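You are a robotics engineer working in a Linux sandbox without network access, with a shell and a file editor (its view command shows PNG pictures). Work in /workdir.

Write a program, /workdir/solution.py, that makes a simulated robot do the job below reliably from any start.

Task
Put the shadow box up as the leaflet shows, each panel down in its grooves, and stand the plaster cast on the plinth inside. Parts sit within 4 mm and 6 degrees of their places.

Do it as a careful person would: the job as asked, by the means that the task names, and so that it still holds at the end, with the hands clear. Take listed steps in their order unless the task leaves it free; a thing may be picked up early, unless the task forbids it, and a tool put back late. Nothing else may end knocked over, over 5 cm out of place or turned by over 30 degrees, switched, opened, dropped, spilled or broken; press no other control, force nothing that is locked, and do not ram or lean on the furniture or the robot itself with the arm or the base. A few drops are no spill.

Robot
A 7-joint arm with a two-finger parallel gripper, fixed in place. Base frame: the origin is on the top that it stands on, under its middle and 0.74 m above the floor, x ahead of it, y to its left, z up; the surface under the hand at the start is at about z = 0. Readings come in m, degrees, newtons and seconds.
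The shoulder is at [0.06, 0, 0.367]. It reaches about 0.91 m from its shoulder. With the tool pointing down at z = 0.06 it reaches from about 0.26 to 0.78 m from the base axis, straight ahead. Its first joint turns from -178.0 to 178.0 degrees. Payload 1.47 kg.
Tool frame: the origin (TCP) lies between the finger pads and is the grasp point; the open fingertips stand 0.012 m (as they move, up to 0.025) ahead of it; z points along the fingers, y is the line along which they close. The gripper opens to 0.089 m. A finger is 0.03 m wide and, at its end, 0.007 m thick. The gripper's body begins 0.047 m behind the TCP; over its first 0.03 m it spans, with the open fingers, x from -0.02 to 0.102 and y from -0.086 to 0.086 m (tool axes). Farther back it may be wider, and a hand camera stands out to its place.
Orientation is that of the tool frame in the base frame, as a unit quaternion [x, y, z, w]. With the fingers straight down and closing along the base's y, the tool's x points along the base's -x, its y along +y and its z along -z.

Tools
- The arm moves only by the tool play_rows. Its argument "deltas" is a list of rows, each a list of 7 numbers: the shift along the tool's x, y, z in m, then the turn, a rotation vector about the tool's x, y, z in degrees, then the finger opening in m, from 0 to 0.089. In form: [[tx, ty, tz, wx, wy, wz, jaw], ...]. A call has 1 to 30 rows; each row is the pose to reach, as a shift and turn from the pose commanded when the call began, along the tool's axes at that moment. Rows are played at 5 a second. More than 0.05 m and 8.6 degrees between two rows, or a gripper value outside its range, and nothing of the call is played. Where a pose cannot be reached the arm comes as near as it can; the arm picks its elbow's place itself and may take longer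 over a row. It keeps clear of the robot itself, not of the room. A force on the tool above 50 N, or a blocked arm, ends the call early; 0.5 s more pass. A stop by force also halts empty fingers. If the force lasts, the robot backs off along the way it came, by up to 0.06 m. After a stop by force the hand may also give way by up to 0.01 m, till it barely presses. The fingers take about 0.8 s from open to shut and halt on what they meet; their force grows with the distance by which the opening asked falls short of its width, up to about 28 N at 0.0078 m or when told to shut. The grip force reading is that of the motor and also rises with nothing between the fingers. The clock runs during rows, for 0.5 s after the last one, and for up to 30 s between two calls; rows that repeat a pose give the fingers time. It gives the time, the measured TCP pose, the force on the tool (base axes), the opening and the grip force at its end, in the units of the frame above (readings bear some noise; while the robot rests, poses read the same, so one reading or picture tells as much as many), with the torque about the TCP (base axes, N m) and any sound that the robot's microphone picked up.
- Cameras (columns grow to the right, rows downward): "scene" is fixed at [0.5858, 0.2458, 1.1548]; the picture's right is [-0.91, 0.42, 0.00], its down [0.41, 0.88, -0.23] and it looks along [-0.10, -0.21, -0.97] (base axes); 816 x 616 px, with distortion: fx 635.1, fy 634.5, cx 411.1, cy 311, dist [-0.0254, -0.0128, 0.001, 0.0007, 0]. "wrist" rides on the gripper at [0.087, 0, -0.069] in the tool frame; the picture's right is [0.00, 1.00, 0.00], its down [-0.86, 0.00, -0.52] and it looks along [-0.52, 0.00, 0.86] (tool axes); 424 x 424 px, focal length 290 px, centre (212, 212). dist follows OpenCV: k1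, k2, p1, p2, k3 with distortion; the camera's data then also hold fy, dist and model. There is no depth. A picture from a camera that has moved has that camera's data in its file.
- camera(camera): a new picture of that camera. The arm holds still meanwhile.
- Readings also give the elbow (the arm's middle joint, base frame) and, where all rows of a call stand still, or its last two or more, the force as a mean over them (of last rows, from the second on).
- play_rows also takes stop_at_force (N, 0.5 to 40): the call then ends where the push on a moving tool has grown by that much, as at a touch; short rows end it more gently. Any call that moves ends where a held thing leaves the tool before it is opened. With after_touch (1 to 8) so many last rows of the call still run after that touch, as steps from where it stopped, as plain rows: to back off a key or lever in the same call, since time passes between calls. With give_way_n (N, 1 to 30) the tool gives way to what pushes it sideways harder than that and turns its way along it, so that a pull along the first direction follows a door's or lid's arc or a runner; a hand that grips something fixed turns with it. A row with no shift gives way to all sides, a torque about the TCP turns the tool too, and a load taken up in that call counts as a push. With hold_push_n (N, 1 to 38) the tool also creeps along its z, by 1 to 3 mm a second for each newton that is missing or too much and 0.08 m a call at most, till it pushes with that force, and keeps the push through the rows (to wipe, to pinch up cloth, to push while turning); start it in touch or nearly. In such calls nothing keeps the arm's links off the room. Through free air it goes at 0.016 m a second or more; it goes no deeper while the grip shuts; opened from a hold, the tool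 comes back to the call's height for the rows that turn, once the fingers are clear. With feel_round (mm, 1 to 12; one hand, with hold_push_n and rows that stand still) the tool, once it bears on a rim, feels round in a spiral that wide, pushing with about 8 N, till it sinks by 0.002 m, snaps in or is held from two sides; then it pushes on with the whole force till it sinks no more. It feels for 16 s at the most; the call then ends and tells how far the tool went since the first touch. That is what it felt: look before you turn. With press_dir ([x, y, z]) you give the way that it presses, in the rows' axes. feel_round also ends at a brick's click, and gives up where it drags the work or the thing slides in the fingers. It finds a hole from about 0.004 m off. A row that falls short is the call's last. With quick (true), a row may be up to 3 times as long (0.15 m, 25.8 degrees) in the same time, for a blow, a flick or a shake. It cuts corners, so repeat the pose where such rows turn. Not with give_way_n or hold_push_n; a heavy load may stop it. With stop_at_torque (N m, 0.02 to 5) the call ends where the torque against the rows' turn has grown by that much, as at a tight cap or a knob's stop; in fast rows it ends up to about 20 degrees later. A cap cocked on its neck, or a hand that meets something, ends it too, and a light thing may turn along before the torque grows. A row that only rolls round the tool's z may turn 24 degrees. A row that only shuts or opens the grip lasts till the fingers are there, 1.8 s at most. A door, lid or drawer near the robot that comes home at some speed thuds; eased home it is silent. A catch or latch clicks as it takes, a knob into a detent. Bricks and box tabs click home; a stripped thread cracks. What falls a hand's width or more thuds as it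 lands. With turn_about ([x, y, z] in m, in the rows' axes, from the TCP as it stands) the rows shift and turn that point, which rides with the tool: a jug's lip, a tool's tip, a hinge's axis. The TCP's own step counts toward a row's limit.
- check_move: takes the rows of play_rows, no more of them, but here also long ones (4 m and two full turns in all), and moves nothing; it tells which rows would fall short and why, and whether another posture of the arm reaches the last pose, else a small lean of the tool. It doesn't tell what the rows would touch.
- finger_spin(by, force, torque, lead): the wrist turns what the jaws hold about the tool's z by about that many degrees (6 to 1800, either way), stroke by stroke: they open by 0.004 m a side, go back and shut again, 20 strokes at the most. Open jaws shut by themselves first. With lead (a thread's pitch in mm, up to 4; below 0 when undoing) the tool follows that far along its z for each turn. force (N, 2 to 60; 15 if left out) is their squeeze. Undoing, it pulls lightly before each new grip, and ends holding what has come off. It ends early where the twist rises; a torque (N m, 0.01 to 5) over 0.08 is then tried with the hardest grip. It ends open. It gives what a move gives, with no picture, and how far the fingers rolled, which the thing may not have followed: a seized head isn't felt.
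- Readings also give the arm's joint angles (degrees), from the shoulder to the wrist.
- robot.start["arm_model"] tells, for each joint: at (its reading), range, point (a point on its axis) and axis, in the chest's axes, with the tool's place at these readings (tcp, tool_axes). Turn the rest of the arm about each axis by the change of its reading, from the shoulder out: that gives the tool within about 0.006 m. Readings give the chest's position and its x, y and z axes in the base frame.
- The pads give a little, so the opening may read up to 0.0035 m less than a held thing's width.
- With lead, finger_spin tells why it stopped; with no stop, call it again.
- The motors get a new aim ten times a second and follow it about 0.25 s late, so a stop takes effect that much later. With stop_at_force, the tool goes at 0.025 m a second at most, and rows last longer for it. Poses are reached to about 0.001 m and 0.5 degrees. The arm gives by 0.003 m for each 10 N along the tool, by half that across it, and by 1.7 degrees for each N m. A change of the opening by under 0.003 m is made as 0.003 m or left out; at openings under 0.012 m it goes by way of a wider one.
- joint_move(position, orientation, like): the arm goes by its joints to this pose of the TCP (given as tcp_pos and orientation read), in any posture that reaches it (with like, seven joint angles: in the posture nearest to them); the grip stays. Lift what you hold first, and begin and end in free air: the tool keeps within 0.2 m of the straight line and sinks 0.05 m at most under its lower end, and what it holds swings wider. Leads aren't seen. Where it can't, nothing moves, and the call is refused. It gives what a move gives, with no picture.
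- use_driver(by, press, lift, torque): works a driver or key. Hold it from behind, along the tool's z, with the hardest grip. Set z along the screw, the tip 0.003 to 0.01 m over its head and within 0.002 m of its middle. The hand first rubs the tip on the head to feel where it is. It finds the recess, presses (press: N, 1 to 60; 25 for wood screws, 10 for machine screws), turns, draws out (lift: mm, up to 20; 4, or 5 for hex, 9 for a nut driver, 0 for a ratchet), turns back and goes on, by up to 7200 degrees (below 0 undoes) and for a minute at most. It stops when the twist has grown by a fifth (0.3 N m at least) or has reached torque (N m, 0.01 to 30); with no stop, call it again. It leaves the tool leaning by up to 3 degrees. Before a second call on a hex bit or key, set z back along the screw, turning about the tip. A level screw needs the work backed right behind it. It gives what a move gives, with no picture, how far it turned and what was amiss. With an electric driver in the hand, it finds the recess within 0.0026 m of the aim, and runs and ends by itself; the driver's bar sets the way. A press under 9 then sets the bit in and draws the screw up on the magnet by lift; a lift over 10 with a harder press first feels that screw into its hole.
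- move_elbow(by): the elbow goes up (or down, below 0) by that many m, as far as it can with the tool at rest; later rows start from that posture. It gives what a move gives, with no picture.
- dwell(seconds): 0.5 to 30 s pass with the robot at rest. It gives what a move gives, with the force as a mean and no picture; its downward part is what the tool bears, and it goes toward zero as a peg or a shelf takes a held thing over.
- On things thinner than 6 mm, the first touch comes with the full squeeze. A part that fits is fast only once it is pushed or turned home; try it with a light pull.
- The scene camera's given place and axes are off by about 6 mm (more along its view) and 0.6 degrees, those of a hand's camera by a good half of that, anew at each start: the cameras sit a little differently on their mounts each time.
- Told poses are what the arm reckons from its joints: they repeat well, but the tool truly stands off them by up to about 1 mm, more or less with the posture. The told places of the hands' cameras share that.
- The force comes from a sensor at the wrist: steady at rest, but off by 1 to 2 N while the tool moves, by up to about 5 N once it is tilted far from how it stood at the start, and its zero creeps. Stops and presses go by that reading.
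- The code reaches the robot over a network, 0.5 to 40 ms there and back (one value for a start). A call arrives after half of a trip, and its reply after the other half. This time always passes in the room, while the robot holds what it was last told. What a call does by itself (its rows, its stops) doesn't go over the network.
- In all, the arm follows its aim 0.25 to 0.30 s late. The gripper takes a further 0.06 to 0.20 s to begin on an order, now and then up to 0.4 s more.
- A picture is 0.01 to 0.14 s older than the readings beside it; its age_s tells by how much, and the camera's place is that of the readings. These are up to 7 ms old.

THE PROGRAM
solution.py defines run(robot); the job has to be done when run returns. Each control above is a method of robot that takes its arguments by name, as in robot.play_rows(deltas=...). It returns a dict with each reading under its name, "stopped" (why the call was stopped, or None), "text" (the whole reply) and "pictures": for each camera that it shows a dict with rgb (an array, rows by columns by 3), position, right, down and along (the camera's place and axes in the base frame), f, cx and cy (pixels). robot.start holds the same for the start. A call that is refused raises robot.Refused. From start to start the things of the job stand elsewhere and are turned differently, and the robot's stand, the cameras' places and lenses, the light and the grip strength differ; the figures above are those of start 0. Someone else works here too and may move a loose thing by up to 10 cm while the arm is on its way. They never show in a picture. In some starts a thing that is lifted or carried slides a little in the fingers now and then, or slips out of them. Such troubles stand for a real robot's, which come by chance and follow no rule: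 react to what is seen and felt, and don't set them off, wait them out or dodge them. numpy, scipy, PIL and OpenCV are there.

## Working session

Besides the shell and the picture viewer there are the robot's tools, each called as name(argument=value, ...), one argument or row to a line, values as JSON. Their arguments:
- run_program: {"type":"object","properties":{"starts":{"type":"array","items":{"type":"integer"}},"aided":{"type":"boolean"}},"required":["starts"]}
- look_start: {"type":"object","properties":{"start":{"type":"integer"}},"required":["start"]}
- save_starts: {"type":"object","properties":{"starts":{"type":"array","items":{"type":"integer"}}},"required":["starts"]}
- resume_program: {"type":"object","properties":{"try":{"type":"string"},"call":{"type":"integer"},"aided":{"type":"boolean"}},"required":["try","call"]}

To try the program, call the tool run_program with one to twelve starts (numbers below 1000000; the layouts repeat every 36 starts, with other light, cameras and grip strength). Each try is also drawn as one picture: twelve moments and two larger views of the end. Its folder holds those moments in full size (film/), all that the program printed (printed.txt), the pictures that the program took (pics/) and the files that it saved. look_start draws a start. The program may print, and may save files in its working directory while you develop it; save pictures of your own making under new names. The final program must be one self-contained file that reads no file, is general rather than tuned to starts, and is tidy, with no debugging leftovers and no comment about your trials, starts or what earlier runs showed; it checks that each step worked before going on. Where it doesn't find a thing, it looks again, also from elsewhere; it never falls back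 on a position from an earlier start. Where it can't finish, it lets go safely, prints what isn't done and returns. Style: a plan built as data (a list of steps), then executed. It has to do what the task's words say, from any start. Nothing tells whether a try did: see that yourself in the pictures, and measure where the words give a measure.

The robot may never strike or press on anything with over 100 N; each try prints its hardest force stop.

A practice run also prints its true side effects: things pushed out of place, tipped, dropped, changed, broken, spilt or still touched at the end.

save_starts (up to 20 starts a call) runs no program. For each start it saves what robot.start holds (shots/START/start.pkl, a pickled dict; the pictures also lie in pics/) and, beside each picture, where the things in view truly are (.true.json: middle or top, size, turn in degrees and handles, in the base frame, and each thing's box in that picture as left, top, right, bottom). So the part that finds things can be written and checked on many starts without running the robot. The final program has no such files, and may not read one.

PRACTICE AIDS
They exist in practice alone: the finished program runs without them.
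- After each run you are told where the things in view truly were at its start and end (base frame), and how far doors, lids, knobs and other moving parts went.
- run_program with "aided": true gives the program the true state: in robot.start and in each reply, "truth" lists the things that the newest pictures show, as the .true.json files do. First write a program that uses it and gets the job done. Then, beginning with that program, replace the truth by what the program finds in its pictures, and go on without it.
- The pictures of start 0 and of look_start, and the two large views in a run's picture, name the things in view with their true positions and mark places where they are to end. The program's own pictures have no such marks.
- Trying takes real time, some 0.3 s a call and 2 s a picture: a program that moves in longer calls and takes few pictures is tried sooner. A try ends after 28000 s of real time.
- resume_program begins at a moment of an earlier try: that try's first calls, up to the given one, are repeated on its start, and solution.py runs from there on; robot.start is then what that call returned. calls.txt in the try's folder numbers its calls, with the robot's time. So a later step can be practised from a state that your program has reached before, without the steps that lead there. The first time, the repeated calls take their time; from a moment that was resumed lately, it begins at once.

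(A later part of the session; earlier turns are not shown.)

```bash
cd /workdir; cat src/10_geometry.py src/20_shapes.py src/25_kit.py
```

```text
import contextlib
import functools
import itertools

import cv2
import numpy as np
from scipy.ndimage import gaussian_filter1d, maximum_filter1d
from scipy.spatial import ConvexHull, cKDTree
from scipy.spatial.distance import cdist
from scipy.spatial.transform import Rotation

MM = 0.001
DEG = np.pi / 180
UP = np.array([0.0, 0.0, 1.0])


# ---------------------------------------------------------------- poses (4 x 4 matrices)

def pose(place=(0, 0, 0), axes=np.eye(3)):
    result = np.eye(4)
    result[:3, :3] = axes
    result[:3, 3] = place
    return result


def shift(x=0.0, y=0.0, z=0.0):
    return pose((x, y, z))


def turn(axis, degrees):
    return pose(axes=Rotation.from_euler(axis, degrees, degrees=True).as_matrix())


def twist(step):
    """The pose for a shift and a rotation vector."""
    return pose(step[:3], cv2.Rodrigues(np.array(step[3:6], float))[0])


def untwist(frame):
    return np.r_[frame[:3, 3], Rotation.from_matrix(frame[:3, :3]).as_rotvec()]


def inv(frame):
    return pose(-frame[:3, :3].T @ frame[:3, 3], frame[:3, :3].T)


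def apply(frame, points):
    return np.asarray(points) @ frame[:3, :3].T + frame[:3, 3]


def unit(vectors):
    return vectors / (np.linalg.norm(vectors, axis=-1, keepdims=True) + 1e-12)


def heading(vector):
    return np.degrees(np.arctan2(vector[1], vector[0]))


def wrap(degrees):
    return (degrees + 180) % 360 - 180


def tilt(frame):
    return np.degrees(np.arccos(np.clip(frame[2, 2], -1, 1)))


def upright(place, yaw=0.0):
    return pose(place) @ turn("z", yaw)


def hand_pose(place, yaw, lean=0.0):
    """Fingers down, the camera's side towards yaw; a lean raises that side."""
    return upright(place, yaw) @ turn("x", 180) @ turn("y", lean)


def spread(shifts, turns):
    """How far a pose may be off: three shifts in mm and three turns in degrees."""
    return np.r_[np.multiply(shifts, MM), np.multiply(turns, DEG)]


def apart(first, second, millimetres, degrees):
    """How far two poses differ, in units of this shift and this turn."""
    return np.linalg.norm(untwist(inv(first) @ second) / spread((millimetres,) * 3, (degrees,) * 3))


# ---------------------------------------------------------------- shapes (given in mm, kept in m)

class Shape:
    """A solid of boxes and at most one turned body, with the edges that a camera can see on it."""

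    def __init__(self):
        self.boxes = []
        self.profile = self.contour = self.sheet = None
        self.points = np.zeros((0, 3))
        self.tangents = np.zeros((0, 3))
        self.edge_ids = np.zeros(0, int)

    def _add_edge(self, points, tangents):
        self.edge_ids = np.r_[self.edge_ids, np.full(len(points), len(self.points))]
        self.points = np.r_[self.points, points * MM]
        self.tangents = np.r_[self.tangents, np.broadcast_to(unit(tangents), points.shape)]

    def line(self, a, b):
        a, b = np.array(a, float), np.array(b, float)
        length = np.linalg.norm(b - a)
        count = max(2, int(length / np.clip(length / 12, 0.8, 2.5)))
        margin = min(1.2 / length, 0.35)
        self._add_edge(a + np.linspace(margin, 1 - margin, count)[:, None] * (b - a), b - a)
        return self

    def loop(self, corners, z):
        for a, b in zip(corners, corners[1:] + corners[:1]):
            self.line((*a, z), (*b, z))
        return self

    def ring(self, x, y, z, radius):
        angle = np.linspace(0, 2 * np.pi, max(20, int(radius * 3)), endpoint=False)
        cos, sin = np.cos(angle), np.sin(angle)
        self._add_edge(np.c_[x + radius * cos, y + radius * sin, z + 0 * cos], np.c_[-sin, cos, 0 * cos])
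        return self

    def box(self, xs, ys, zs):
        self.boxes.append(np.sort([xs, ys, zs]).T * MM)
        return self

    def prism(self, corners, low, high):
        xs, ys = np.array(corners).T
        for corner in corners:
            self.line((*corner, low), (*corner, high))
        return self.loop(corners, low).loop(corners, high).box((min(xs), max(xs)), (min(ys), max(ys)), (low, high))

    def taper(self, wide, base, narrow, end):
        """A tapered end on a thin sheet, from the wide outline at one height to the narrow one at another."""
        self.sheet = True
        for a, b in zip(wide, narrow):
            self.line((*a, base), (*b, end))
        xs, ys = np.array(narrow).T
        return self.loop(narrow, end).box((min(xs), max(xs)), (min(ys), max(ys)), (base, end))

    def turned(self, profile):
        """A body of revolution from (height, radius) pairs, bottom first."""
        self.profile = np.array(profile, float) * MM
        slopes = np.diff(self.profile[:, 1]) / np.diff(self.profile[:, 0])
        heights = np.arange(self.profile[0, 0] + MM, self.profile[-1, 0] - MM / 2, MM)
        self.contour = [(z, slopes[np.searchsorted(self.profile[:, 0], z) - 1]) for z in heights]
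        for z, below, above in zip(self.profile[1:, 0], slopes, slopes[1:]):
            self.contour += [(z, slope) for slope in np.arange(above, below, 0.03)]
        return self

    def radius(self, z):
        return np.interp(z, *self.profile.T, left=-1, right=-1)

    def edges(self, eye):
        """Points, directions and numbers of all edges, with the outline that is seen from eye."""
        if self.profile is None:
            return self.points, self.tangents, self.edge_ids
        z, slope = np.transpose(self.contour)
        radius = self.radius(z)
        cos = (radius + slope * (eye[2] - z)) / (np.hypot(eye[0], eye[1]) + 1e-9)
        z, radius, slope, cos = (np.tile(v[abs(cos) < 0.98], 2) for v in (z, radius, slope, cos))
        side = np.repeat([1, -1], len(z) // 2)
        angle = np.arctan2(eye[1], eye[0]) + side * np.arccos(cos)
        points = np.c_[radius * np.cos(angle), radius * np.sin(angle), z]
        tangents = unit(np.cross(np.c_[np.cos(angle), np.sin(angle), -slope], eye - points))
        return np.r_[self.points, points], np.r_[self.tangents, tangents], np.r_[self.edge_ids, side - 2]

    def entry(self, eye, rays, grow=0.0):
        """After how many of their lengths the rays from eye meet one of the boxes."""
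        steps = 1 / np.where(abs(rays) < 1e-9, 1e-9, rays).T
        nearest = np.full(len(rays), np.inf)
        for low, high in self.boxes:
            a, b = (low - grow - eye)[:, None] * steps, (high + grow - eye)[:, None] * steps
            enter, leave = np.minimum(a, b).max(0), np.maximum(a, b).min(0)
            nearest = np.where((enter < leave) & (leave > 0), np.minimum(nearest, enter), nearest)
        return nearest

    def hides(self, eye, points, grow=-0.1 * MM):
        """Which of the points lie behind this solid, seen from eye."""
        rays = points - eye
        hidden = self.entry(eye, rays, grow) < 1
        if self.profile is not None:
            way = unit(-rays)
            nearest = ((self.profile[:, 0].mean() * UP - points) * way).sum(1)
            reach = np.maximum(nearest[:, None] + np.arange(-50, 50, 1.5) * MM, 0)
            path = points[:, None] + reach[..., None] * way[:, None]
            inside = np.hypot(path[..., 0], path[..., 1]) < self.radius(path[..., 2]) + 3 * min(grow, 0) + max(grow, 0)
            inside &= (path[..., 2] > self.profile[0, 0] - grow) & (path[..., 2] < self.profile[-1, 0] + grow)
            hidden |= inside.any(1)
        return hidden

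    def distance(self, points):
        """How far each point lies outside this solid (below 0: inside)."""
        gaps = [np.maximum(low - points, points - high) for low, high in self.boxes]
        if self.profile is not None:
            (low, _), (high, _), z = self.profile[0], self.profile[-1], points[:, 2]
            gaps.append(np.c_[np.hypot(*points[:, :2].T) - np.interp(z, *self.profile.T), np.maximum(low - z, z - high)])
        return np.min([np.linalg.norm(np.maximum(gap, 0), axis=1) + np.minimum(gap.max(1), 0) for gap in gaps], 0)

    def bounds(self):
        corners = [corner for box in self.boxes for corner in box]
        if self.profile is not None:
            corners += [(side * radius, side * radius, z) for z, radius in self.profile for side in (1, -1)]
        return np.min(corners, 0), np.max(corners, 0)

    def corners(self):
        return np.array([corner for box in self.boxes for corner in itertools.product(*box.T)])

    def creases(self):
        """Pieces of the main body's convex edges: their middles, their runs and the normals on either side."""
        if self.profile is None:
            low, high = self.bounds() if self.sheet else self.boxes[0]
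            corners = ((high[0], high[1]), (low[0], high[1]), (low[0], low[1]), (high[0], low[1]))
            levels = np.array([[(*corner, z) for corner in corners] for z in (low[2], high[2])])
        else:
            angles = np.arange(0, 360, 24) * DEG
            levels = np.array([np.c_[r * np.cos(angles), r * np.sin(angles), z + 0 * angles] for z, r in self.profile])
        around, upward = np.roll(levels, -1, 1) - levels, np.diff(levels, axis=0)
        faces = unit(np.cross(around[:-1], upward))
        cap = np.broadcast_to(UP, faces[:1].shape)
        capped = np.r_[-cap, faces, cap]
        edges = np.r_[np.stack([levels, around, capped[1:], capped[:-1]], 2),
                      np.stack([levels[:-1], upward, np.roll(faces, 1, 1), faces], 2)].reshape(-1, 4, 3)
        piece = max(0.016, np.linalg.norm(edges[:, 1], axis=1).max() / 7)
        pieces = []
        for start, run, first, second in edges:
            count = int(np.ceil(np.linalg.norm(run) / piece))
            if np.cross(first, second) @ run > 0:
                pieces += [(start + (i + 0.5) / count * run, run / count, first, second) for i in range(count)]
        return np.array(pieces, np.float32).transpose(1, 0, 2)

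    def skin(self):
        """Points all over the surface."""
        parts = []
        for low, high in self.boxes:
            step = max(5 * MM, (high - low).max() / 35)
            ticks = [np.linspace(a, b, int((b - a) / step) + 2) for a, b in zip(low, high)]
            grid = np.stack(np.meshgrid(*ticks), -1).reshape(-1, 3)
            parts.append(grid[((grid == low) | (grid == high)).any(1)])
        if self.profile is not None:
            z, angle = np.meshgrid(np.linspace(*self.profile[[0, -1], 0], 16), np.arange(0, 360, 15) * DEG)
            parts.append(np.stack([self.radius(z) * np.cos(angle), self.radius(z) * np.sin(angle), z], -1).reshape(-1, 3))
        return np.concatenate(parts)


def rectangle(length, width, x=0.0, y=0.0):
    return [(x + i * length / 2, y + j * width / 2) for i, j in ((1, 1), (-1, 1), (-1, -1), (1, -1))]


def fingertip(opening):
    """How far the fingertips stand ahead of the TCP."""
    return np.interp(opening, [0.0, 0.025, 0.05, 0.07, 0.089], [0.025, 0.0248, 0.0228, 0.019, 0.012])


@functools.lru_cache(200)
def hand_shape(opening):
    """Fingers, linkage, body, camera and wrist, in the tool's frame."""
    half, tip = opening / MM / 2, fingertip(opening) / MM
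    link = np.interp(half, [2, 12.5, 25, 44.5], [56, 65, 75, 87])
    hand = Shape()
    for side in (1, -1):
        hand.box((-16, 16), (side * half, side * (half + 7)), (tip - 42, tip))
        hand.box((-10, 10), (side * half, side * (half + 13)), (tip - 44, tip - 9))
        hand.box((-16, 16), (side * (half + 3), side * (half + 20)), (tip - 75, tip - 42))
        hand.box((-16, 16), (side * (half + 3), side * (half + link + 20) / 2), (tip - 75, tip - 51))
        hand.box((-16, 16), (side * 20, side * link), (-100, tip - 59))
    hand.box((-26, 26), (-55, 55), (-85, -47)).box((-33, 33), (-55, 55), (-125, -85))
    hand.box((-45, 45), (-58, 58), (-260, -125)).box((-59, -30), (-22, 22), (-128, -82))
    return hand.box((76, 115), (-18, 18), (-108, -64)).box((30, 80), (-8, 8), (-132, -92))


# ---------------------------------------------------------------- the kit

SOCKET_X, SOCKET_Y = 110, 72
FLOOR_TOP, BOARD_TOP = 18 * MM, 6 * MM
POST_LENGTH, TENON, PIN = 150, 14, 20
PANEL_HEIGHT = 149
PIVOT_Y = -12


def floor_shape():
    """Origin in the middle of the top face; the front is towards -y."""
    shape = Shape().prism(rectangle(256, 180), -18, 0).ring(0, PIVOT_Y, 9, 2.9)
    for x, y in rectangle(2 * SOCKET_X, 2 * SOCKET_Y):
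        shape.loop(rectangle(15, 15, x, y), 0)
    return shape


def post_shape(corner):
    """Origin at the foot of the pin; one groove faces -y and a corner post's second one +x."""
    w, g, d = 11.9, 2.75, 6
    outline = [(w, w), (-w, w), (-w, -w), (-g, -w), (-g, -d), (g, -d), (g, -w), (w, -w)]
    if corner:
        outline += [(w, -g), (d, -g), (d, g), (w, g)]
    shape = Shape().prism(outline, -POST_LENGTH, 0).ring(0, 0, PIN, 1.9)
    return shape.box((-2.5, 2.5), (-2.5, 2.5), (0, PIN - 0.5)).prism(rectangle(14, 14), -POST_LENGTH - TENON, -POST_LENGTH)


def panel_shape(length):
    """Origin in the middle of the top edge."""
    wide, narrow = rectangle(length, 4), rectangle(length - 6, 2.6)
    shape = Shape().prism(wide, 4 - PANEL_HEIGHT, -4)
    return shape.taper(wide, -4, narrow, 0).taper(wide, 4 - PANEL_HEIGHT, narrow, -PANEL_HEIGHT)


def plate_shape(length, width, thickness, hole_x, hole_y):
    """Origin in the middle of the top face."""
    shape = Shape().prism(rectangle(length, width), -thickness, 0)
    return shape.ring(hole_x, hole_y, 0, 3.6).ring(-hole_x, hole_y, 0, 3.6)


def plinth_shape():
    """Origin in the middle of the top."""
    return Shape().turned([(-21.4, 29), (-1, 29)]).ring(0, 0, -1, 29).ring(0, 0, -21.2, 29).ring(0, 0, 0, 16.6)


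def cast_shape():
    """Origin in the middle of the mouth."""
    profile = [(0, 16), (7.3, 16), (14.5, 6.6), (19.4, 14), (23.6, 17.5), (25.6, 19), (41.2, 22.9), (53, 22.15), (59, 19.1),
               (68.2, 10.9), (75.8, 10), (88, 15), (91, 15)]
    shape = Shape().turned([(z - 91, radius) for z, radius in profile])
    return shape.ring(0, 0, 0, 15).ring(0, 0, 0, 10.9).ring(0, 0, -83.7, 16).ring(0, 0, -91, 16)


class Kind:
    """A sort of thing: how it looks, how it may stand or lie, how it is held and how it goes into its place.

    colour gives the ranges of redness, blueness and lightness against the room's grey.
    rests are the ways in which it is laid out and falls those in which it may land, each as
    (height of its lowest point in mm, range of yaws, turn about its x, turn about its y).
    twins are the turns about its z that leave its outline the same, and turns those that leave it wholly the same.
    entry is how far it travels from first meeting its seat till it is home; gap is the fingers' room beside it."""

    def __init__(self, name, shape, colour=(), rests=(), falls=(), twins=(0,), turns=(0,), holds=(), entry=0, gap=8):
        self.name, self.shape, self.colour = name, shape, np.array(colour)
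        self.holds, self.entry, self.gap = sorted(holds, key=lambda hold: hold.cost), entry * MM, gap * MM
        self.twins, self.turns = ([turn("z", degrees) for degrees in spins] for spins in (twins, turns))
        self.skin, self.creases = shape.skin(), shape.creases()
        outline = self.creases[0].astype(float)
        self.middle = (outline.min(0) + outline.max(0)) / 2
        self.core = self.middle + 0.6 * (outline[np.linspace(0, len(outline) - 1, 12).astype(int)] - self.middle)
        self.rests, self.falls = ([self._lying(*way) for way in ways] for ways in (rests, falls))

    def _lying(self, base, yaws, about_x=0, about_y=0):
        frame = turn("x", about_x) @ turn("y", about_y) @ pose(-self.middle)
        return shift(z=base * MM - apply(frame, self.skin)[:, 2].min()) @ frame, yaws


class Hold:
    """A way to hold a part: the tool's pose on it, the width between the pads and how little it is liked.

    clear is how far the hand draws back till the fingers are clear of the part. With a hold that isn't direct,
    the part has to be put down and taken anew before it can go into its place."""

    def __init__(self, on_part, width, cost, clear=40, direct=True):
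        self.on_part = self.way_in = self.raised = on_part
        self.width = self.span = width * MM
        self.cost, self.clear, self.direct = cost, max(clear, 40) * MM, direct


def holds(width, depth, yaws, leans=(0,), asides=(0,), backs=(0,), cost=0.0, direct=True):
    """Holds with the TCP depth mm under the part's origin, aside mm towards the camera and back mm less deep."""
    return [Hold(turn("z", yaw) @ hand_pose((aside * MM, 0, -depth * MM), 0, lean) @ shift(z=-back * MM), width,
                 cost + abs(lean) / 30 + (lean < 0) * 0.5 + abs(back - backs[0]) / 4 + abs(aside - asides[0]) / 25,
                 min(depth - back + 32, 65), direct)
            for yaw in yaws for lean in leans for aside in asides for back in backs]


def edge_holds(edge, length, height, cost):
    """Holds on one edge of a fallen panel. Where the hand can't lie in the panel's plane, it comes in tipped
    about the edge, with one finger under it, and then raises the panel about its far edge."""
    found = []
    for yaw, aside, lean, depth, tipped in itertools.product(ENDS, np.linspace(-1, 1, 7) * (length / 2 - 18), (0, 30, -30, 55, -55),
                                                             (20, 5, -5, -13), (0, 20, -20, 33, -33, 45, -45)):
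        on_edge = turn("z", yaw) @ hand_pose((aside * MM, 0, -depth * MM), 0, lean)
        covered = depth + 25 * np.cos(lean * DEG) + 16 * abs(np.sin(lean * DEG))
        hold = Hold(edge @ on_edge, 4, cost + abs(aside) / 80 + abs(lean) / 30 + (20 - depth) ** 2 / 300 + abs(tipped) / 20, 65, False)
        across = covered * np.tan(tipped * DEG) * MM
        hold.span += abs(across)
        hold.way_in = edge @ turn("x", tipped) @ shift(y=-across / 2) @ on_edge
        hold.raised = edge @ shift(z=-height * MM) @ turn("x", tipped) @ shift(z=height * MM) @ on_edge
        found.append(hold)
    return found


ROUND, SQUARE, ENDS = range(0, 360, 15), range(0, 360, 90), (0, 180)
LEANS = range(12, 90, 10)
LIGHT_WOOD = (0.12, 0.4), (-0.45, -0.15), (-0.8, 0.5)
DARK_WOOD = (0.1, 0.5), (-0.35, -0.03), (-1.9, -0.5)
WHITE = (-0.06, 0.2), (-0.08, 0.06), (-1.1, 1.0)


def post_kind(name, corner, colour):
    ways = holds(24, 20, SQUARE, (0, 12, 22, 30)) + holds(24, 30, SQUARE, (45, -45, 60, -60), backs=(16, 20, 24, 28), cost=3)
    ways += [hold for depth in (80, 50, 110) for hold in holds(24, depth, SQUARE, (90, -90), backs=(15, 19), cost=9, direct=False)]
    return Kind(name, post_shape(corner), colour, [(7, 90)], [(0, 180, 90), (6, 180, 90), (18, 180, 90)] + [(4, 360, lean) for lean in LEANS],
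                twins=SQUARE, entry=TENON, holds=ways)


def side_edge(length, side):
    """The frame of a panel's upright edge, set like the panel's own frame on its top edge."""
    return shift(side * length / 2 * MM, 0, -PANEL_HEIGHT / 2 * MM) @ turn("y", side * 90)


def panel_kind(name, length, colour):
    falls = [(2, 180, 90), (18, 180, 90), (24, 180)] + [(4, 360, lean, side) for lean in LEANS for side in (0, 90)]
    ways = holds(4, 30, ENDS, asides=length / 2 - np.array([55, 40, 25])) + edge_holds(np.eye(4), length, PANEL_HEIGHT, 9)
    ways += [hold for side in (1, -1) for hold in edge_holds(side_edge(length, side), PANEL_HEIGHT, length, 10)]
    return Kind(name, panel_shape(length), colour, [(8, 180)], falls, turns=ENDS, entry=POST_LENGTH, gap=12, holds=ways)


def plate_falls():
    return [(2, 180), (18, 180), (176, 180), (4, 180, 90)] + [(6, 360, 0, lean) for lean in LEANS]


STAND = Kind("robot's stand", Shape().box((-145, 142), (-125, 215), (0, 75)).box((-60, 110), (-55, 55), (0, 400)))
RACK = Kind("rack", Shape().box((-118, 118), (-16, 16), (6, 21)))
HOLDER = Kind("holder", Shape().box((-8, 8), (-13, 13), (6, 28)))
BOARD = Kind("parts board", Shape().box((-130, 130), (-155, 155), (0, 6)), ((-0.6, -0.12), (0.1, 0.5), (-2.0, 0.5)))
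LEAFLET = Kind("leaflet", Shape().prism(rectangle(420, 2), -297, 0), ((-0.08, 0.05), (-0.08, 0.06), (0.05, 1.0)),
               [(5, 360, 30)])
FLOOR = Kind("stage floor", floor_shape(), ((-0.05, 0.03), (0.035, 0.14), (-0.7, 0.05)), [(0, 180)], twins=ENDS)
CORNER_POST = post_kind("corner post", True, DARK_WOOD)
END_POST = post_kind("end post", False, LIGHT_WOOD)
PLINTH = Kind("plinth", plinth_shape(), ((0.08, 0.45), (-0.3, 0.0), (-1.5, -0.15)), [(4, 1)], [(22, 1), (4, 180, 90)],
              turns=ROUND, entry=9, holds=holds(58, -2, ROUND, backs=(0, 3)) + holds(58, 11, ROUND, (15, 30, 45), backs=(15, 19), cost=1))
CAST = Kind("cast", cast_shape(), WHITE, [(5, 1), (2, 360, 90)], [(18, 1), (36, 1), (18, 360, 90)], turns=ROUND, entry=6,
            holds=holds(45.5, 38, ROUND) + holds(30, 3, ROUND, cost=2)
            + holds(45, 45, ENDS, (40, 50, 60, -30, -40, -50), backs=(0, 5, 10, 14))
            + holds(45, 45, ENDS, (90, -90), backs=(5, 10), cost=9, direct=False))
BACK_PANEL = panel_kind("back panel", 206, ((-0.14, 0.06), (-0.14, 0.1), (-3.0, -0.95)))
RED_PANEL = panel_kind("red panel", 130, ((0.4, 1.5), (-0.25, 0.25), (-3.0, 0.0)))
WHITE_PANEL = panel_kind("white panel", 130, WHITE)
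RAIL = Kind("tie rail", plate_shape(168, 24, 10, SOCKET_Y, 0), ((0.12, 0.35), (-0.4, -0.15), (-0.4, 0.6)),
            [(4, 180)], plate_falls(), turns=ENDS, entry=PIN, gap=6,
            holds=holds(24, -17, ENDS, asides=(0, 15, -15, 30, -30, 45, -45, 60, -60), backs=(0, 2, 4)))
ROOF = Kind("roof shade", plate_shape(244, 56, 6, SOCKET_X, 16), ((-0.05, 0.03), (0.02, 0.1), (-1.2, -0.35)),
            [(14, 180)], plate_falls(), twins=ENDS, entry=PIN - 10,
            holds=holds(56, -11, ENDS, asides=(25, 0), backs=(0, 3, 6, 8)))
PANELS = RED_PANEL, BACK_PANEL, WHITE_PANEL
POSTS = END_POST, CORNER_POST
KIT = [*PANELS, END_POST, END_POST, CORNER_POST, CORNER_POST, ROOF, RAIL, RAIL, PLINTH, CAST]


class Step:
    """One part to be fitted; its place is given in the floor's frame, in mm and degrees."""

    def __init__(self, name, kind, x, y, z, yaw):
        self.name, self.kind, self.place = name, kind, upright(np.array([x, y, z]) * MM, yaw)


PLAN = [
    Step("back left post", CORNER_POST, -SOCKET_X, SOCKET_Y, POST_LENGTH, 0),
    Step("back right post", CORNER_POST, SOCKET_X, SOCKET_Y, POST_LENGTH, -90),
    Step("front left post", END_POST, -SOCKET_X, -SOCKET_Y, POST_LENGTH, 180),
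    Step("front right post", END_POST, SOCKET_X, -SOCKET_Y, POST_LENGTH, 180),
    Step("plinth", PLINTH, 0, PIVOT_Y, 22, 0),
    Step("plaster cast", CAST, 0, PIVOT_Y, 22 - 6 + 91, 0),
    Step("back panel", BACK_PANEL, 0, SOCKET_Y, PANEL_HEIGHT, 0),
    Step("red panel", RED_PANEL, -SOCKET_X, 0, PANEL_HEIGHT, 90),
    Step("white panel", WHITE_PANEL, SOCKET_X, 0, PANEL_HEIGHT, 90),
    Step("left tie rail", RAIL, -SOCKET_X, 0, POST_LENGTH + 10, 90),
    Step("right tie rail", RAIL, SOCKET_X, 0, POST_LENGTH + 10, 90),
    Step("roof shade", ROOF, 0, SOCKET_Y - 16, POST_LENGTH + 16, 0),
]
```

```bash
cd /workdir; cat src/30_views.py src/35_finder.py
```

```text
# ---------------------------------------------------------------- pictures and edge fitting

MOUNT = pose((0.0866, 0, -0.0694), [[0, -0.85599, -0.51699], [1, 0, 0], [0, -0.51699, 0.85599]])
GAMMA = 2.2


class View:
    """A picture of the wrist camera. mount_error is shared by all views and found by calibration."""

    def __init__(self, picture, opening, mount_error):
        axes = Rotation.from_matrix(np.c_[picture["right"], picture["down"], picture["along"]]).as_matrix()
        self.told = pose(picture["position"], axes)
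        self.tool = self.told @ inv(MOUNT)
        self.mount_error = mount_error
        self.opening = opening
        self.focal = picture["f"]
        self.centre = np.array([picture["cx"], picture["cy"]]) - 0.5
        self.image = cv2.GaussianBlur(np.asarray(picture["rgb"], np.float32), (0, 0), 0.6)
        self.light = cv2.GaussianBlur((np.asarray(picture["rgb"], np.float32) / 255) ** GAMMA, (0, 0), 0.6)
        self.size = np.array(self.image.shape[1::-1])
        self.hand = hand_shape(round(opening, 3))

    @property
    def camera(self):
        return self.told @ self.mount_error

    def project(self, points):
        local = apply(inv(self.camera), points)
        return self.focal * local[..., :2] / np.maximum(local[..., 2:], 1e-4) + self.centre

    def in_frame(self, pixels, margin=3):
        return ((pixels > margin) & (pixels < self.size - 1 - margin)).all(-1)

    def hidden(self, points, solids, grow):
        eye = self.camera[:3, 3]
        hidden = np.zeros(len(points), bool)
        for shape, frame in solids:
            back = inv(frame)
            hidden |= shape.hides(apply(back, eye), apply(back, points), grow)
        return hidden


def sample(image, pixels, outside=0):
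    pixels = pixels.astype(np.float32)
    return cv2.remap(image, pixels[..., 0], pixels[..., 1], cv2.INTER_LINEAR, borderValue=(outside,) * 4)


class Edges:
    """The edges of a shape that one view should show, and the picture's own edges across each of them."""

    STEP = 0.5

    def __init__(self, view, shape, frame, others, reach):
        self.view = view
        eye = apply(inv(frame), view.camera[:3, 3])
        local, tangents, ids = shape.edges(eye)
        points = apply(frame, local)
        pixels = view.project(points)
        along = view.project(points + 0.1 * MM * tangents @ frame[:3, :3].T) - pixels
        keep = view.in_frame(pixels) & ~shape.hides(eye, local)
        keep &= np.linalg.norm(along, axis=1) > 0.01
        outermost = shape.sheet and self._outermost(pixels, view.in_frame(pixels, -1500))
        keep[keep] = self._lone(pixels[keep], unit(along[keep]), ids[keep]) | (outermost[keep] if shape.sheet else False)
        keep[keep] = ~view.hidden(points[keep], others, 1.0 * MM)
        keep[keep] = ~view.hidden(points[keep], [(finger_shape(view.opening), view.tool)], 0.0)
        self.points, self.pixels = points[keep], pixels[keep]
        along = unit(along[keep])
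        self.normals = along[:, ::-1] * [1, -1]
        self.offsets = np.arange(-reach, reach + self.STEP / 2, self.STEP)
        if not keep.any():
            self.weights, self.strength, self.peaks = np.zeros(0), *np.zeros((2, 0, len(self.offsets)))
            return
        crowd = cKDTree(self.pixels).query_ball_point(self.pixels, 2.0, return_length=True)
        self.weights = 1.0 / crowd
        across = self.pixels[:, None] + self.offsets[:, None] * self.normals[:, None]
        light = np.mean([sample(view.light, np.clip(across + k * along[:, None], 0, view.size - 1)) for k in (-1, 0, 1)], 0)
        slope = np.linalg.norm(gaussian_filter1d(light, 1.2, axis=1, order=1, mode="nearest"), axis=2) / self.STEP
        left, right = np.roll(slope, 1, 1), np.roll(slope, -1, 1)
        is_peak = (slope > left) & (slope >= right)
        is_peak[:, [0, -1]] = False
        contrast = slope * 255 / GAMMA * (light.mean(2) + 1e-3) ** (1 / GAMMA - 1)
        self.strength = np.where(is_peak & (contrast > 1.2), contrast ** 2 / (contrast ** 2 + 3.0 ** 2), 0)
        self.peaks = self.offsets + self.STEP * (left - right) / (2 * np.minimum(left - 2 * slope + right, -1e-9))

    @staticmethod
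    def _lone(pixels, along, ids):
        """Edges that run close beside another blur into it and can't be measured."""
        lone = np.ones(len(pixels), bool)
        if len(pixels):
            i, j = cKDTree(pixels).query_pairs(4.5, output_type="ndarray").T
            gap = abs(((pixels[i] - pixels[j]) * along[i][:, ::-1] * [1, -1]).sum(1))
            close = (ids[i] != ids[j]) & (abs((along[i] * along[j]).sum(1)) > 0.9) & (gap > 0.7) & (gap < 2.8)
            lone[i[close]] = lone[j[close]] = False
        return lone

    @staticmethod
    def _outermost(pixels, valid):
        if valid.sum() < 4:
            return valid
        sides = ConvexHull(pixels[valid], qhull_options="QJ").equations
        return (pixels @ sides[:, :2].T + sides[:, 2]).max(1) > -0.5

    def linearise(self, move, axes):
        """Where the edges lie across their lines after a move, and how that changes with the pose and the mount."""
        camera = self.view.camera
        points = apply(move, self.points)
        seen = apply(inv(camera), points)
        offset = ((self.view.project(points) - self.pixels) * self.normals).sum(1)
        slope = np.c_[self.normals, -(self.normals * seen[:, :2]).sum(1) / seen[:, 2]] * self.view.focal / seen[:, 2:]
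        in_axes = slope @ camera[:3, :3].T @ axes[:3, :3]
        return offset, np.c_[in_axes, np.cross(apply(inv(axes), points), in_axes), -slope, -np.cross(seen, slope)]

    def match(self, offset, width):
        """The picture's edge nearest to each of the shape's, and how much it counts."""
        merit = self.strength * np.exp(-0.5 * np.minimum((self.peaks - offset[:, None]) / width, 9) ** 2)
        rows, best = np.arange(len(merit)), merit.argmax(1)
        return np.where(merit[rows, best] > 0, self.peaks[rows, best], offset), merit[rows, best]

    def merit_table(self, width):
        kernel = np.exp(-0.5 * ((self.offsets[:, None] - self.offsets) / width) ** 2).astype(np.float32)
        table = (self.strength.astype(np.float32)[:, :, None] * kernel).max(1)
        table[:, [0, -1]] = 0
        return table * self.weights[:, None]


def finger_shape(opening):
    """What the fingers hide from the wrist camera, with a margin on all but the pads' faces."""
    half, tip = opening / MM / 2, fingertip(opening) / MM
    fingers = Shape()
    for side in (1, -1):
        fingers.box((-18, 18), (side * (half - 1), side * (half + 10)), (tip - 45, tip + 2))
        fingers.box((-18, 18), (side * half, side * (half + 16)), (tip - 60, tip - 7))
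        fingers.box((-18, 18), (side * half, side * (half + 30)), (tip - 70, tip - 40))
    return fingers


class Fit:
    """The outcome of a fit: the move that it asks, the first solid's new pose, and how much edge was sought and met."""

    def __init__(self, move, frame, sought, met):
        self.move, self.pose = twist(untwist(move)), twist(untwist(move @ frame))
        self.sought, self.share, self.score = sought, met / max(sought, 1e-9), met - 0.4 * sought


def find_edges(views, solids, move, others, reach):
    moved = [(shape, move @ frame) for shape, frame in solids]
    return [Edges(view, *solid, [*others, *moved[:i], *moved[i + 1:]], reach)
            for view in views for i, solid in enumerate(moved)]


def search(views, solids, leeway, others, axes):
    """The move within leeway with which most of the solids' edges meet edges of the pictures."""
    still = np.eye(4)
    slopes = np.concatenate([edges.linearise(still, axes)[1][:, :6] for edges in find_edges(views, solids, still, others, 1)])
    if len(slopes) < 8:
        return still
    reach = float(np.clip(np.round(2.5 * np.percentile(np.linalg.norm(slopes * leeway, axis=1), 80)), 4, 40))
    found = find_edges(views, solids, still, others, reach)
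    stride = slice(None, None, max(1, len(slopes) // 350))
    slopes = slopes[stride].astype(np.float32)
    random = np.random.default_rng(0)
    steps = random.normal(size=(5000, 6)) * leeway
    steps[0] = 0
    for width in np.geomspace(max(reach / 8, 1.0), 0.8, 5):
        table = np.concatenate([edges.merit_table(width) for edges in found])[stride]
        columns = np.rint((steps.astype(np.float32) @ slopes.T + reach) / Edges.STEP).astype(np.int32)
        merit = table[np.arange(len(table)), np.clip(columns, 0, table.shape[1] - 1)].sum(1)
        merit -= 0.005 * merit.max() * ((steps / leeway) ** 2).sum(1)
        best = steps[np.argsort(-merit)[:40]]
        jitter = np.linalg.inv(slopes.T @ slopes / len(slopes) * (2.5 / width) ** 2 + np.diag(9 / leeway ** 2))
        steps = np.r_[best, np.repeat(best, 40, 0) + random.normal(size=(1600, 6)) @ np.linalg.cholesky(jitter).T]
    return axes @ twist(best[0]) @ inv(axes)


def fit(views, solids, leeway, others=(), axes=None, mount_leeway=None, widths=(1.5, 0.9, 0.6), wide=True):
    """Moves solids, (shape, pose) pairs, as one onto the edges in the views.

    leeway is given along axes (else the first solid's own); others are solids that may hide them."""
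    axes = solids[0][1] if axes is None else axes
    move = search(views, solids, leeway, others, axes) if wide else np.eye(4)
    priors = leeway if mount_leeway is None else np.r_[leeway, mount_leeway]
    sought = met = 0.0
    for width in widths:
        found, since = find_edges(views, solids, move, others, max(4.0, round(3 * width))), inv(move)
        weights = np.concatenate([edges.weights for edges in found])
        if len(weights) < 8:
            break
        found = [edges for edges in found if len(edges.weights)]
        for _ in range(4):
            offsets, slopes = zip(*(edges.linearise(move @ since, axes) for edges in found))
            peaks, merits = zip(*(edges.match(offset, width) for edges, offset in zip(found, offsets)))
            misses, merit = np.concatenate(peaks) - np.concatenate(offsets), np.concatenate(merits)
            slopes = np.concatenate(slopes)[:, :len(priors)]
            weighted = slopes * (weights * merit / 0.7 ** 2)[:, None]
            so_far = np.r_[untwist(inv(axes) @ move @ axes), untwist(views[0].mount_error)][:len(priors)]
            step = np.linalg.solve(weighted.T @ slopes + np.diag(priors ** -2.0), weighted.T @ misses - so_far / priors ** 2)
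            move = axes @ twist(step) @ inv(axes) @ move
            if mount_leeway is not None:
                views[0].mount_error[:] = views[0].mount_error @ twist(step[6:])
        sought, met = weights.sum(), (weights * merit).sum()
    return Fit(move, solids[0][1], sought, met)


def gradient(image, blur):
    """The slopes across and down a picture, in the colour that changes most."""
    smooth = cv2.GaussianBlur(image, (0, 0), blur)
    slopes = np.stack([cv2.Sobel(smooth, cv2.CV_32F, *order, scale=1 / 8) for order in ((1, 0), (0, 1))])
    return np.take_along_axis(slopes, (slopes ** 2).sum(0).argmax(2)[None, ..., None], 3)[..., 0]


def edge_distances(view):
    """For each of eight directions, how far each half pixel lies from a sharp edge that runs that way."""
    image = cv2.resize(view.image, None, fx=2, fy=2, interpolation=cv2.INTER_CUBIC)
    across, down = gradient(image, 1.2)
    edges = cv2.Canny(np.int16(200 * across), np.int16(200 * down), 100, 150, L2gradient=True) > 0
    edges &= np.hypot(across, down) > np.hypot(*gradient(image, 5)) + 0.4
    angle = np.arctan2(across, -down)
    return np.array([cv2.distanceTransform(np.uint8(~edges | (abs(np.sin(angle - k * np.pi / 8)) > 0.36)), cv2.DIST_L2, 3) / 2
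                     for k in range(8)])


def slides(view, shape, frame, leeway):
    """The likeliest poses of a held solid, which may have slid far between the pads."""
    distances, fingers = edge_distances(view), Scan(view, 0).depth
    eye, in_hand = apply(inv(frame), view.camera[:3, 3]), inv(view.tool) @ frame
    points, tangents, _ = shape.edges(eye)
    shown = ~shape.hides(eye, points)
    points, runs = apply(in_hand, points[shown]), 0.1 * MM * tangents[shown] @ in_hand[:3, :3].T
    pixels = view.project(apply(view.tool, points))
    spaced = np.unique(np.rint(pixels / 3), axis=0, return_index=True)[1]
    spaced = spaced[::len(spaced) // 300 + 1]
    runs /= np.linalg.norm(view.project(apply(view.tool, points + runs)) - pixels, axis=1, keepdims=True) + 0.02
    points, runs = points[spaced].T.astype(np.float32), runs[spaced].T.astype(np.float32)
    camera, limit = inv(view.camera) @ view.tool, 2 * view.size[0] - 3
    random = np.random.default_rng(0)
    steps = random.normal(size=(16000, 6)) * leeway
    steps[:, [0, 2]] = random.uniform(-1, 1, (len(steps), 2)) * leeway[[0, 2]]
    for width, keep in ((4, 300), (3, 150), (2, 80), (1.3, 50), (1, 30), (0.8, 30)):
        axes = (camera[:3, :3] @ Rotation.from_rotvec(steps[:, 3:]).as_matrix()).astype(np.float32)
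        seen, moved = axes @ points + apply(camera, steps[:, :3]).astype(np.float32)[..., None], axes @ runs
        depth = np.maximum(seen[:, 2], 0.01)
        rays = seen[:, :2].swapaxes(0, 1) / depth
        across, down = view.focal * (moved[:, :2].swapaxes(0, 1) - rays * moved[:, 2]) / depth
        x, y = np.clip(2 * (view.focal * rays + np.float32(view.centre)[:, None, None]) + 1, 0, limit).astype(np.int32)
        visible = (np.minimum(x, y) > 0) & (np.maximum(x, y) < limit) & (depth < fingers[y // 6, x // 6])
        way = np.rint(np.arctan2(down, across) * (8 / np.pi)).astype(np.int32) % 8
        gains = np.exp(-0.5 * (distances[way, y, x] / width) ** 2) - 0.4
        best = steps[np.argsort(-(visible * gains * np.hypot(across, down)).sum(1))[:4000]]
        cells = np.rint(best[:, [0, 2]] / 0.008).astype(int) @ [100, 1]
        rank = np.tril(cells[:, None] == cells, -1).sum(1)
        leaders, best = best[rank == 0], best[rank < keep // 8][:keep]
        jitter = np.minimum(leeway, spread((0.5, 0.15, 0.7), (0.1, 0.35, 0.15)) * width)
        steps = np.repeat(best, 3000 // keep, 0)
        steps = np.r_[best, steps + random.normal(size=steps.shape) * jitter]
        steps = steps[(abs(steps) < leeway)[:, [0, 2]].all(1)]
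    return [view.tool @ twist(step) @ in_hand for step in leaders[:6]]


# ---------------------------------------------------------------- finding things

DIRECTIONS = 16


def tint(image):
    """Redness, blueness and lightness of each pixel."""
    red, green, blue = np.log(cv2.GaussianBlur(image, (0, 0), 0.7) + 6).transpose(2, 0, 1)
    return np.dstack([red - green, blue - green, (red + green + blue) / 3])


class Scan:
    """A view made ready for searching: its colours, its edges by direction and the depth of what is known."""

    def __init__(self, view, grey):
        self.view, self.tint = view, tint(view.image) - grey
        across, down = gradient(view.image, 0.7)
        steep, angle = (across ** 2 + down ** 2) ** 2, np.arctan2(down, across)
        self.contrast = [steep / (steep + 3.5 ** 4) * np.cos(angle - np.float32(2 * np.pi * k / DIRECTIONS)) ** 8
                         for k in range(DIRECTIONS // 2)]
        columns, rows = np.meshgrid(*(np.arange(1, size, 3) for size in view.size))
        self.rays = np.dstack([(np.dstack([columns, rows]) - view.centre) / view.focal, np.ones(rows.shape)])
        self.depth = np.full(rows.shape, np.inf, np.float32)
        self.cover(STAND.shape, np.eye(4), 6 * MM)
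        self.off_robot = cv2.resize(np.isinf(self.depth).astype(np.float32), tuple(view.size))
        self.cover(finger_shape(view.opening), view.tool, 2 * MM)
        self.cover(view.hand, view.tool, 0.0)

    def cover(self, shape, frame, grow=1.5 * MM):
        camera = inv(frame) @ self.view.camera
        depth = shape.entry(camera[:3, 3], self.rays.reshape(-1, 3) @ camera[:3, :3].T, grow)
        self.depth = np.minimum(self.depth, np.where(depth > 0, depth, np.inf).reshape(self.depth.shape))

    def prepare(self, kind):
        """Marks the edges that have the kind's colour on their inner side."""
        low, high = kind.colour.T.astype(np.float32)
        beyond = np.maximum(low - self.tint, self.tint - high) / np.float32([0.04, 0.04, 0.2])
        self.colour = np.clip(1 - beyond.max(2), 0, 1) * self.off_robot
        self.outlines = []
        for k in range(DIRECTIONS):
            way = np.array([np.cos(2 * np.pi * k / DIRECTIONS), np.sin(2 * np.pi * k / DIRECTIONS)])
            inner = [cv2.warpAffine(self.colour, np.c_[np.eye(2), way * reach], tuple(self.view.size)) for reach in (1, 3)]
            self.outlines.append(self.contrast[k % (DIRECTIONS // 2)] * np.maximum(*inner))

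    def widen(self, metres, distance):
        """Lets edges count from about this far off."""
        radius = int(np.clip(round(metres * self.view.focal / distance), 1, 10))
        disc = cv2.getStructuringElement(cv2.MORPH_ELLIPSE, (2 * radius + 1,) * 2)
        self.maps = np.array([cv2.GaussianBlur(cv2.dilate(outline, disc), (0, 0), radius / 2) for outline in self.outlines])

    def pixels(self, points):
        """Row and column of points given in the camera's frame, and whether nothing known hides them."""
        pixels = self.view.focal * points[:, :2] / np.maximum(points[:, 2:], 0.01) + (self.view.centre + 0.5).astype(np.float32)
        columns, rows = np.clip(pixels, 0, self.view.size - 2).astype(np.int32).T
        inside = (columns > 0) & (rows > 0) & (columns < self.view.size[0] - 2) & (rows < self.view.size[1] - 2)
        return rows, columns, inside & (points[:, 2] < self.depth[rows // 3, columns // 3])

    def coloured(self, points):
        """1 where points have the colour looked for, -1 where they haven't, 0 where they are hidden."""
        rows, columns, seen = self.pixels(apply(inv(self.view.camera), points))
        return seen * (2 * cv2.dilate(self.colour, np.ones((5, 5)))[rows, columns] - 1)

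    def merit(self, kind, frames):
        """For each pose, the share of the kind's outline that is seen, less a part of that which is missing."""
        middles, runs, firsts, seconds = kind.creases
        seen = (inv(self.view.camera) @ frames).astype(np.float32)
        axes, places = seen[:, :3, :3], seen[:, :3, 3]
        eyes = -np.einsum("nji,nj->ni", axes, places)
        facing = eyes @ firsts.T > (middles * firsts).sum(1)
        which, piece = np.nonzero(facing != (eyes @ seconds.T > (middles * seconds).sum(1)))
        points, runs = ((axes.reshape(-1, 3) @ local.T).reshape(len(axes), 3, -1)[which, :, piece] for local in (middles, runs))
        points += places[which]
        outward = np.cross(points, runs)[:, :2] * np.where(facing[which, piece], 1, -1).astype(np.float32)[:, None]
        lengths = np.hypot(*outward.T) / np.maximum(points[:, 2], 0.01) ** 2
        direction = np.rint(np.arctan2(outward[:, 1], outward[:, 0]) * (DIRECTIONS / 2 / np.pi)).astype(np.int32) % DIRECTIONS
        rows, columns, visible = self.pixels(points)
        gains = lengths * visible * (self.maps[direction, rows, columns] - 0.25)
        return np.bincount(which, gains, len(frames)) / (np.bincount(which, lengths, len(frames)) + 1e-9)


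class Finder:
    """Searches a set of views for things, taking account of what the known ones hide."""

    def __init__(self, views, grey, solids):
        self.views, self.scans, self.solids = views, [Scan(view, grey) for view in views], []
        self.random = np.random.default_rng(0)
        for solid in solids:
            self.add(solid)

    def add(self, solid):
        self.solids.append(solid)
        for scan in self.scans:
            scan.cover(*solid)

    def merits(self, kind, frames, blur):
        total = np.zeros(len(frames))
        middles = frames[:, :3] @ np.r_[kind.middle, 1]
        for scan in self.scans:
            near = np.nonzero(scan.view.in_frame(scan.view.project(middles), -60))[0]
            if len(near):
                scan.widen(blur, np.median(np.linalg.norm(middles[near] - scan.view.camera[:3, 3], axis=1)))
                for chunk in np.array_split(near, len(near) // 8000 + 1):
                    total[chunk] += np.maximum(scan.merit(kind, frames[chunk]), -0.1)
        return total

    def guesses(self, kind, rests, spots):
        """Poses at the spots where the thing's middle would have its colour."""
        found = []
        for lying, yaws in rests:
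            places = np.c_[spots, np.full(len(spots), apply(lying, kind.middle)[2])]
            votes = np.array([scan.coloured(places) for scan in self.scans])
            places = spots[np.maximum(votes, 0).sum(0) + 0.4 * np.minimum(votes, 0).sum(0) > 0.3]
            for yaw in range(0, yaws, 9):
                frames = np.repeat([turn("z", yaw) @ lying], len(places), 0)
                frames[:, :2, 3] += places
                found.append(frames)
        return np.concatenate(found)

    def jitter(self, kind, frames, count, leeway):
        steps = self.random.normal(size=(len(frames) * count, 6)) * leeway
        steps[::count] = 0
        frames = np.repeat(frames, count, 0)
        middles = frames[:, :3] @ np.r_[kind.middle, 1]
        frames[:, :3, :3] = Rotation.from_rotvec(steps[:, 3:]).as_matrix() @ frames[:, :3, :3]
        frames[:, :3, 3] = middles + steps[:, :3] - frames[:, :3, :3] @ kind.middle
        return frames

    def free(self, kind, frames):
        """Which poses keep the thing out of the table and out of the known things."""
        points = (frames[:, None, :3] @ np.c_[kind.core, np.ones(len(kind.core))][..., None])[..., 0]
        inside = points[..., 2] < -2 * MM
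        for shape, frame in self.solids:
            inside |= shape.distance(apply(inv(frame), points.reshape(-1, 3))).reshape(inside.shape) < 1.5 * MM
        return inside.mean(1) < 0.2

    def locate(self, kind, rests, spots, slack=0.6):
        """The likeliest pose of a thing of this kind, and its merit; slack widens the heights and tilts tried."""
        for scan in self.scans:
            scan.prepare(kind)
        frames = self.guesses(kind, rests, spots)
        leeway = spread((4, 4, 1.5 * slack), (1.5 * slack, 1.5 * slack, 4))
        for blur, keep, count, scale in ((7, 800, 16, 1), (4, 100, 60, 0.7), (2.5, 30, 100, 0.4), (1.5, 12, 100, 0.2), (1.5, 4, 1, 0)):
            merits = self.merits(kind, frames, blur * MM)
            best = np.argsort(-merits)[:3000]
            best = best[self.free(kind, frames[best])]
            if not len(best):
                return None, 0.0
            cells = np.rint(frames[best, :2] @ np.r_[kind.middle, 1] / 0.02).astype(int) @ [1000, 1]
            best = best[np.tril(cells[:, None] == cells, -1).sum(1) < keep // 4][:keep]
            frames = self.jitter(kind, frames[best], count, leeway * scale)
        return frames[0], merits[best[0]]


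def spots_near(centre, radius):
    """A grid of places on the table, within the arm's reach."""
    ticks = np.arange(-radius, radius, 0.01)
    spots = np.stack(np.meshgrid(ticks, ticks), -1).reshape(-1, 2)
    spots = spots[np.hypot(*spots.T) < radius] + centre[:2]
    return spots[np.hypot(*spots.T) < 0.92]
```

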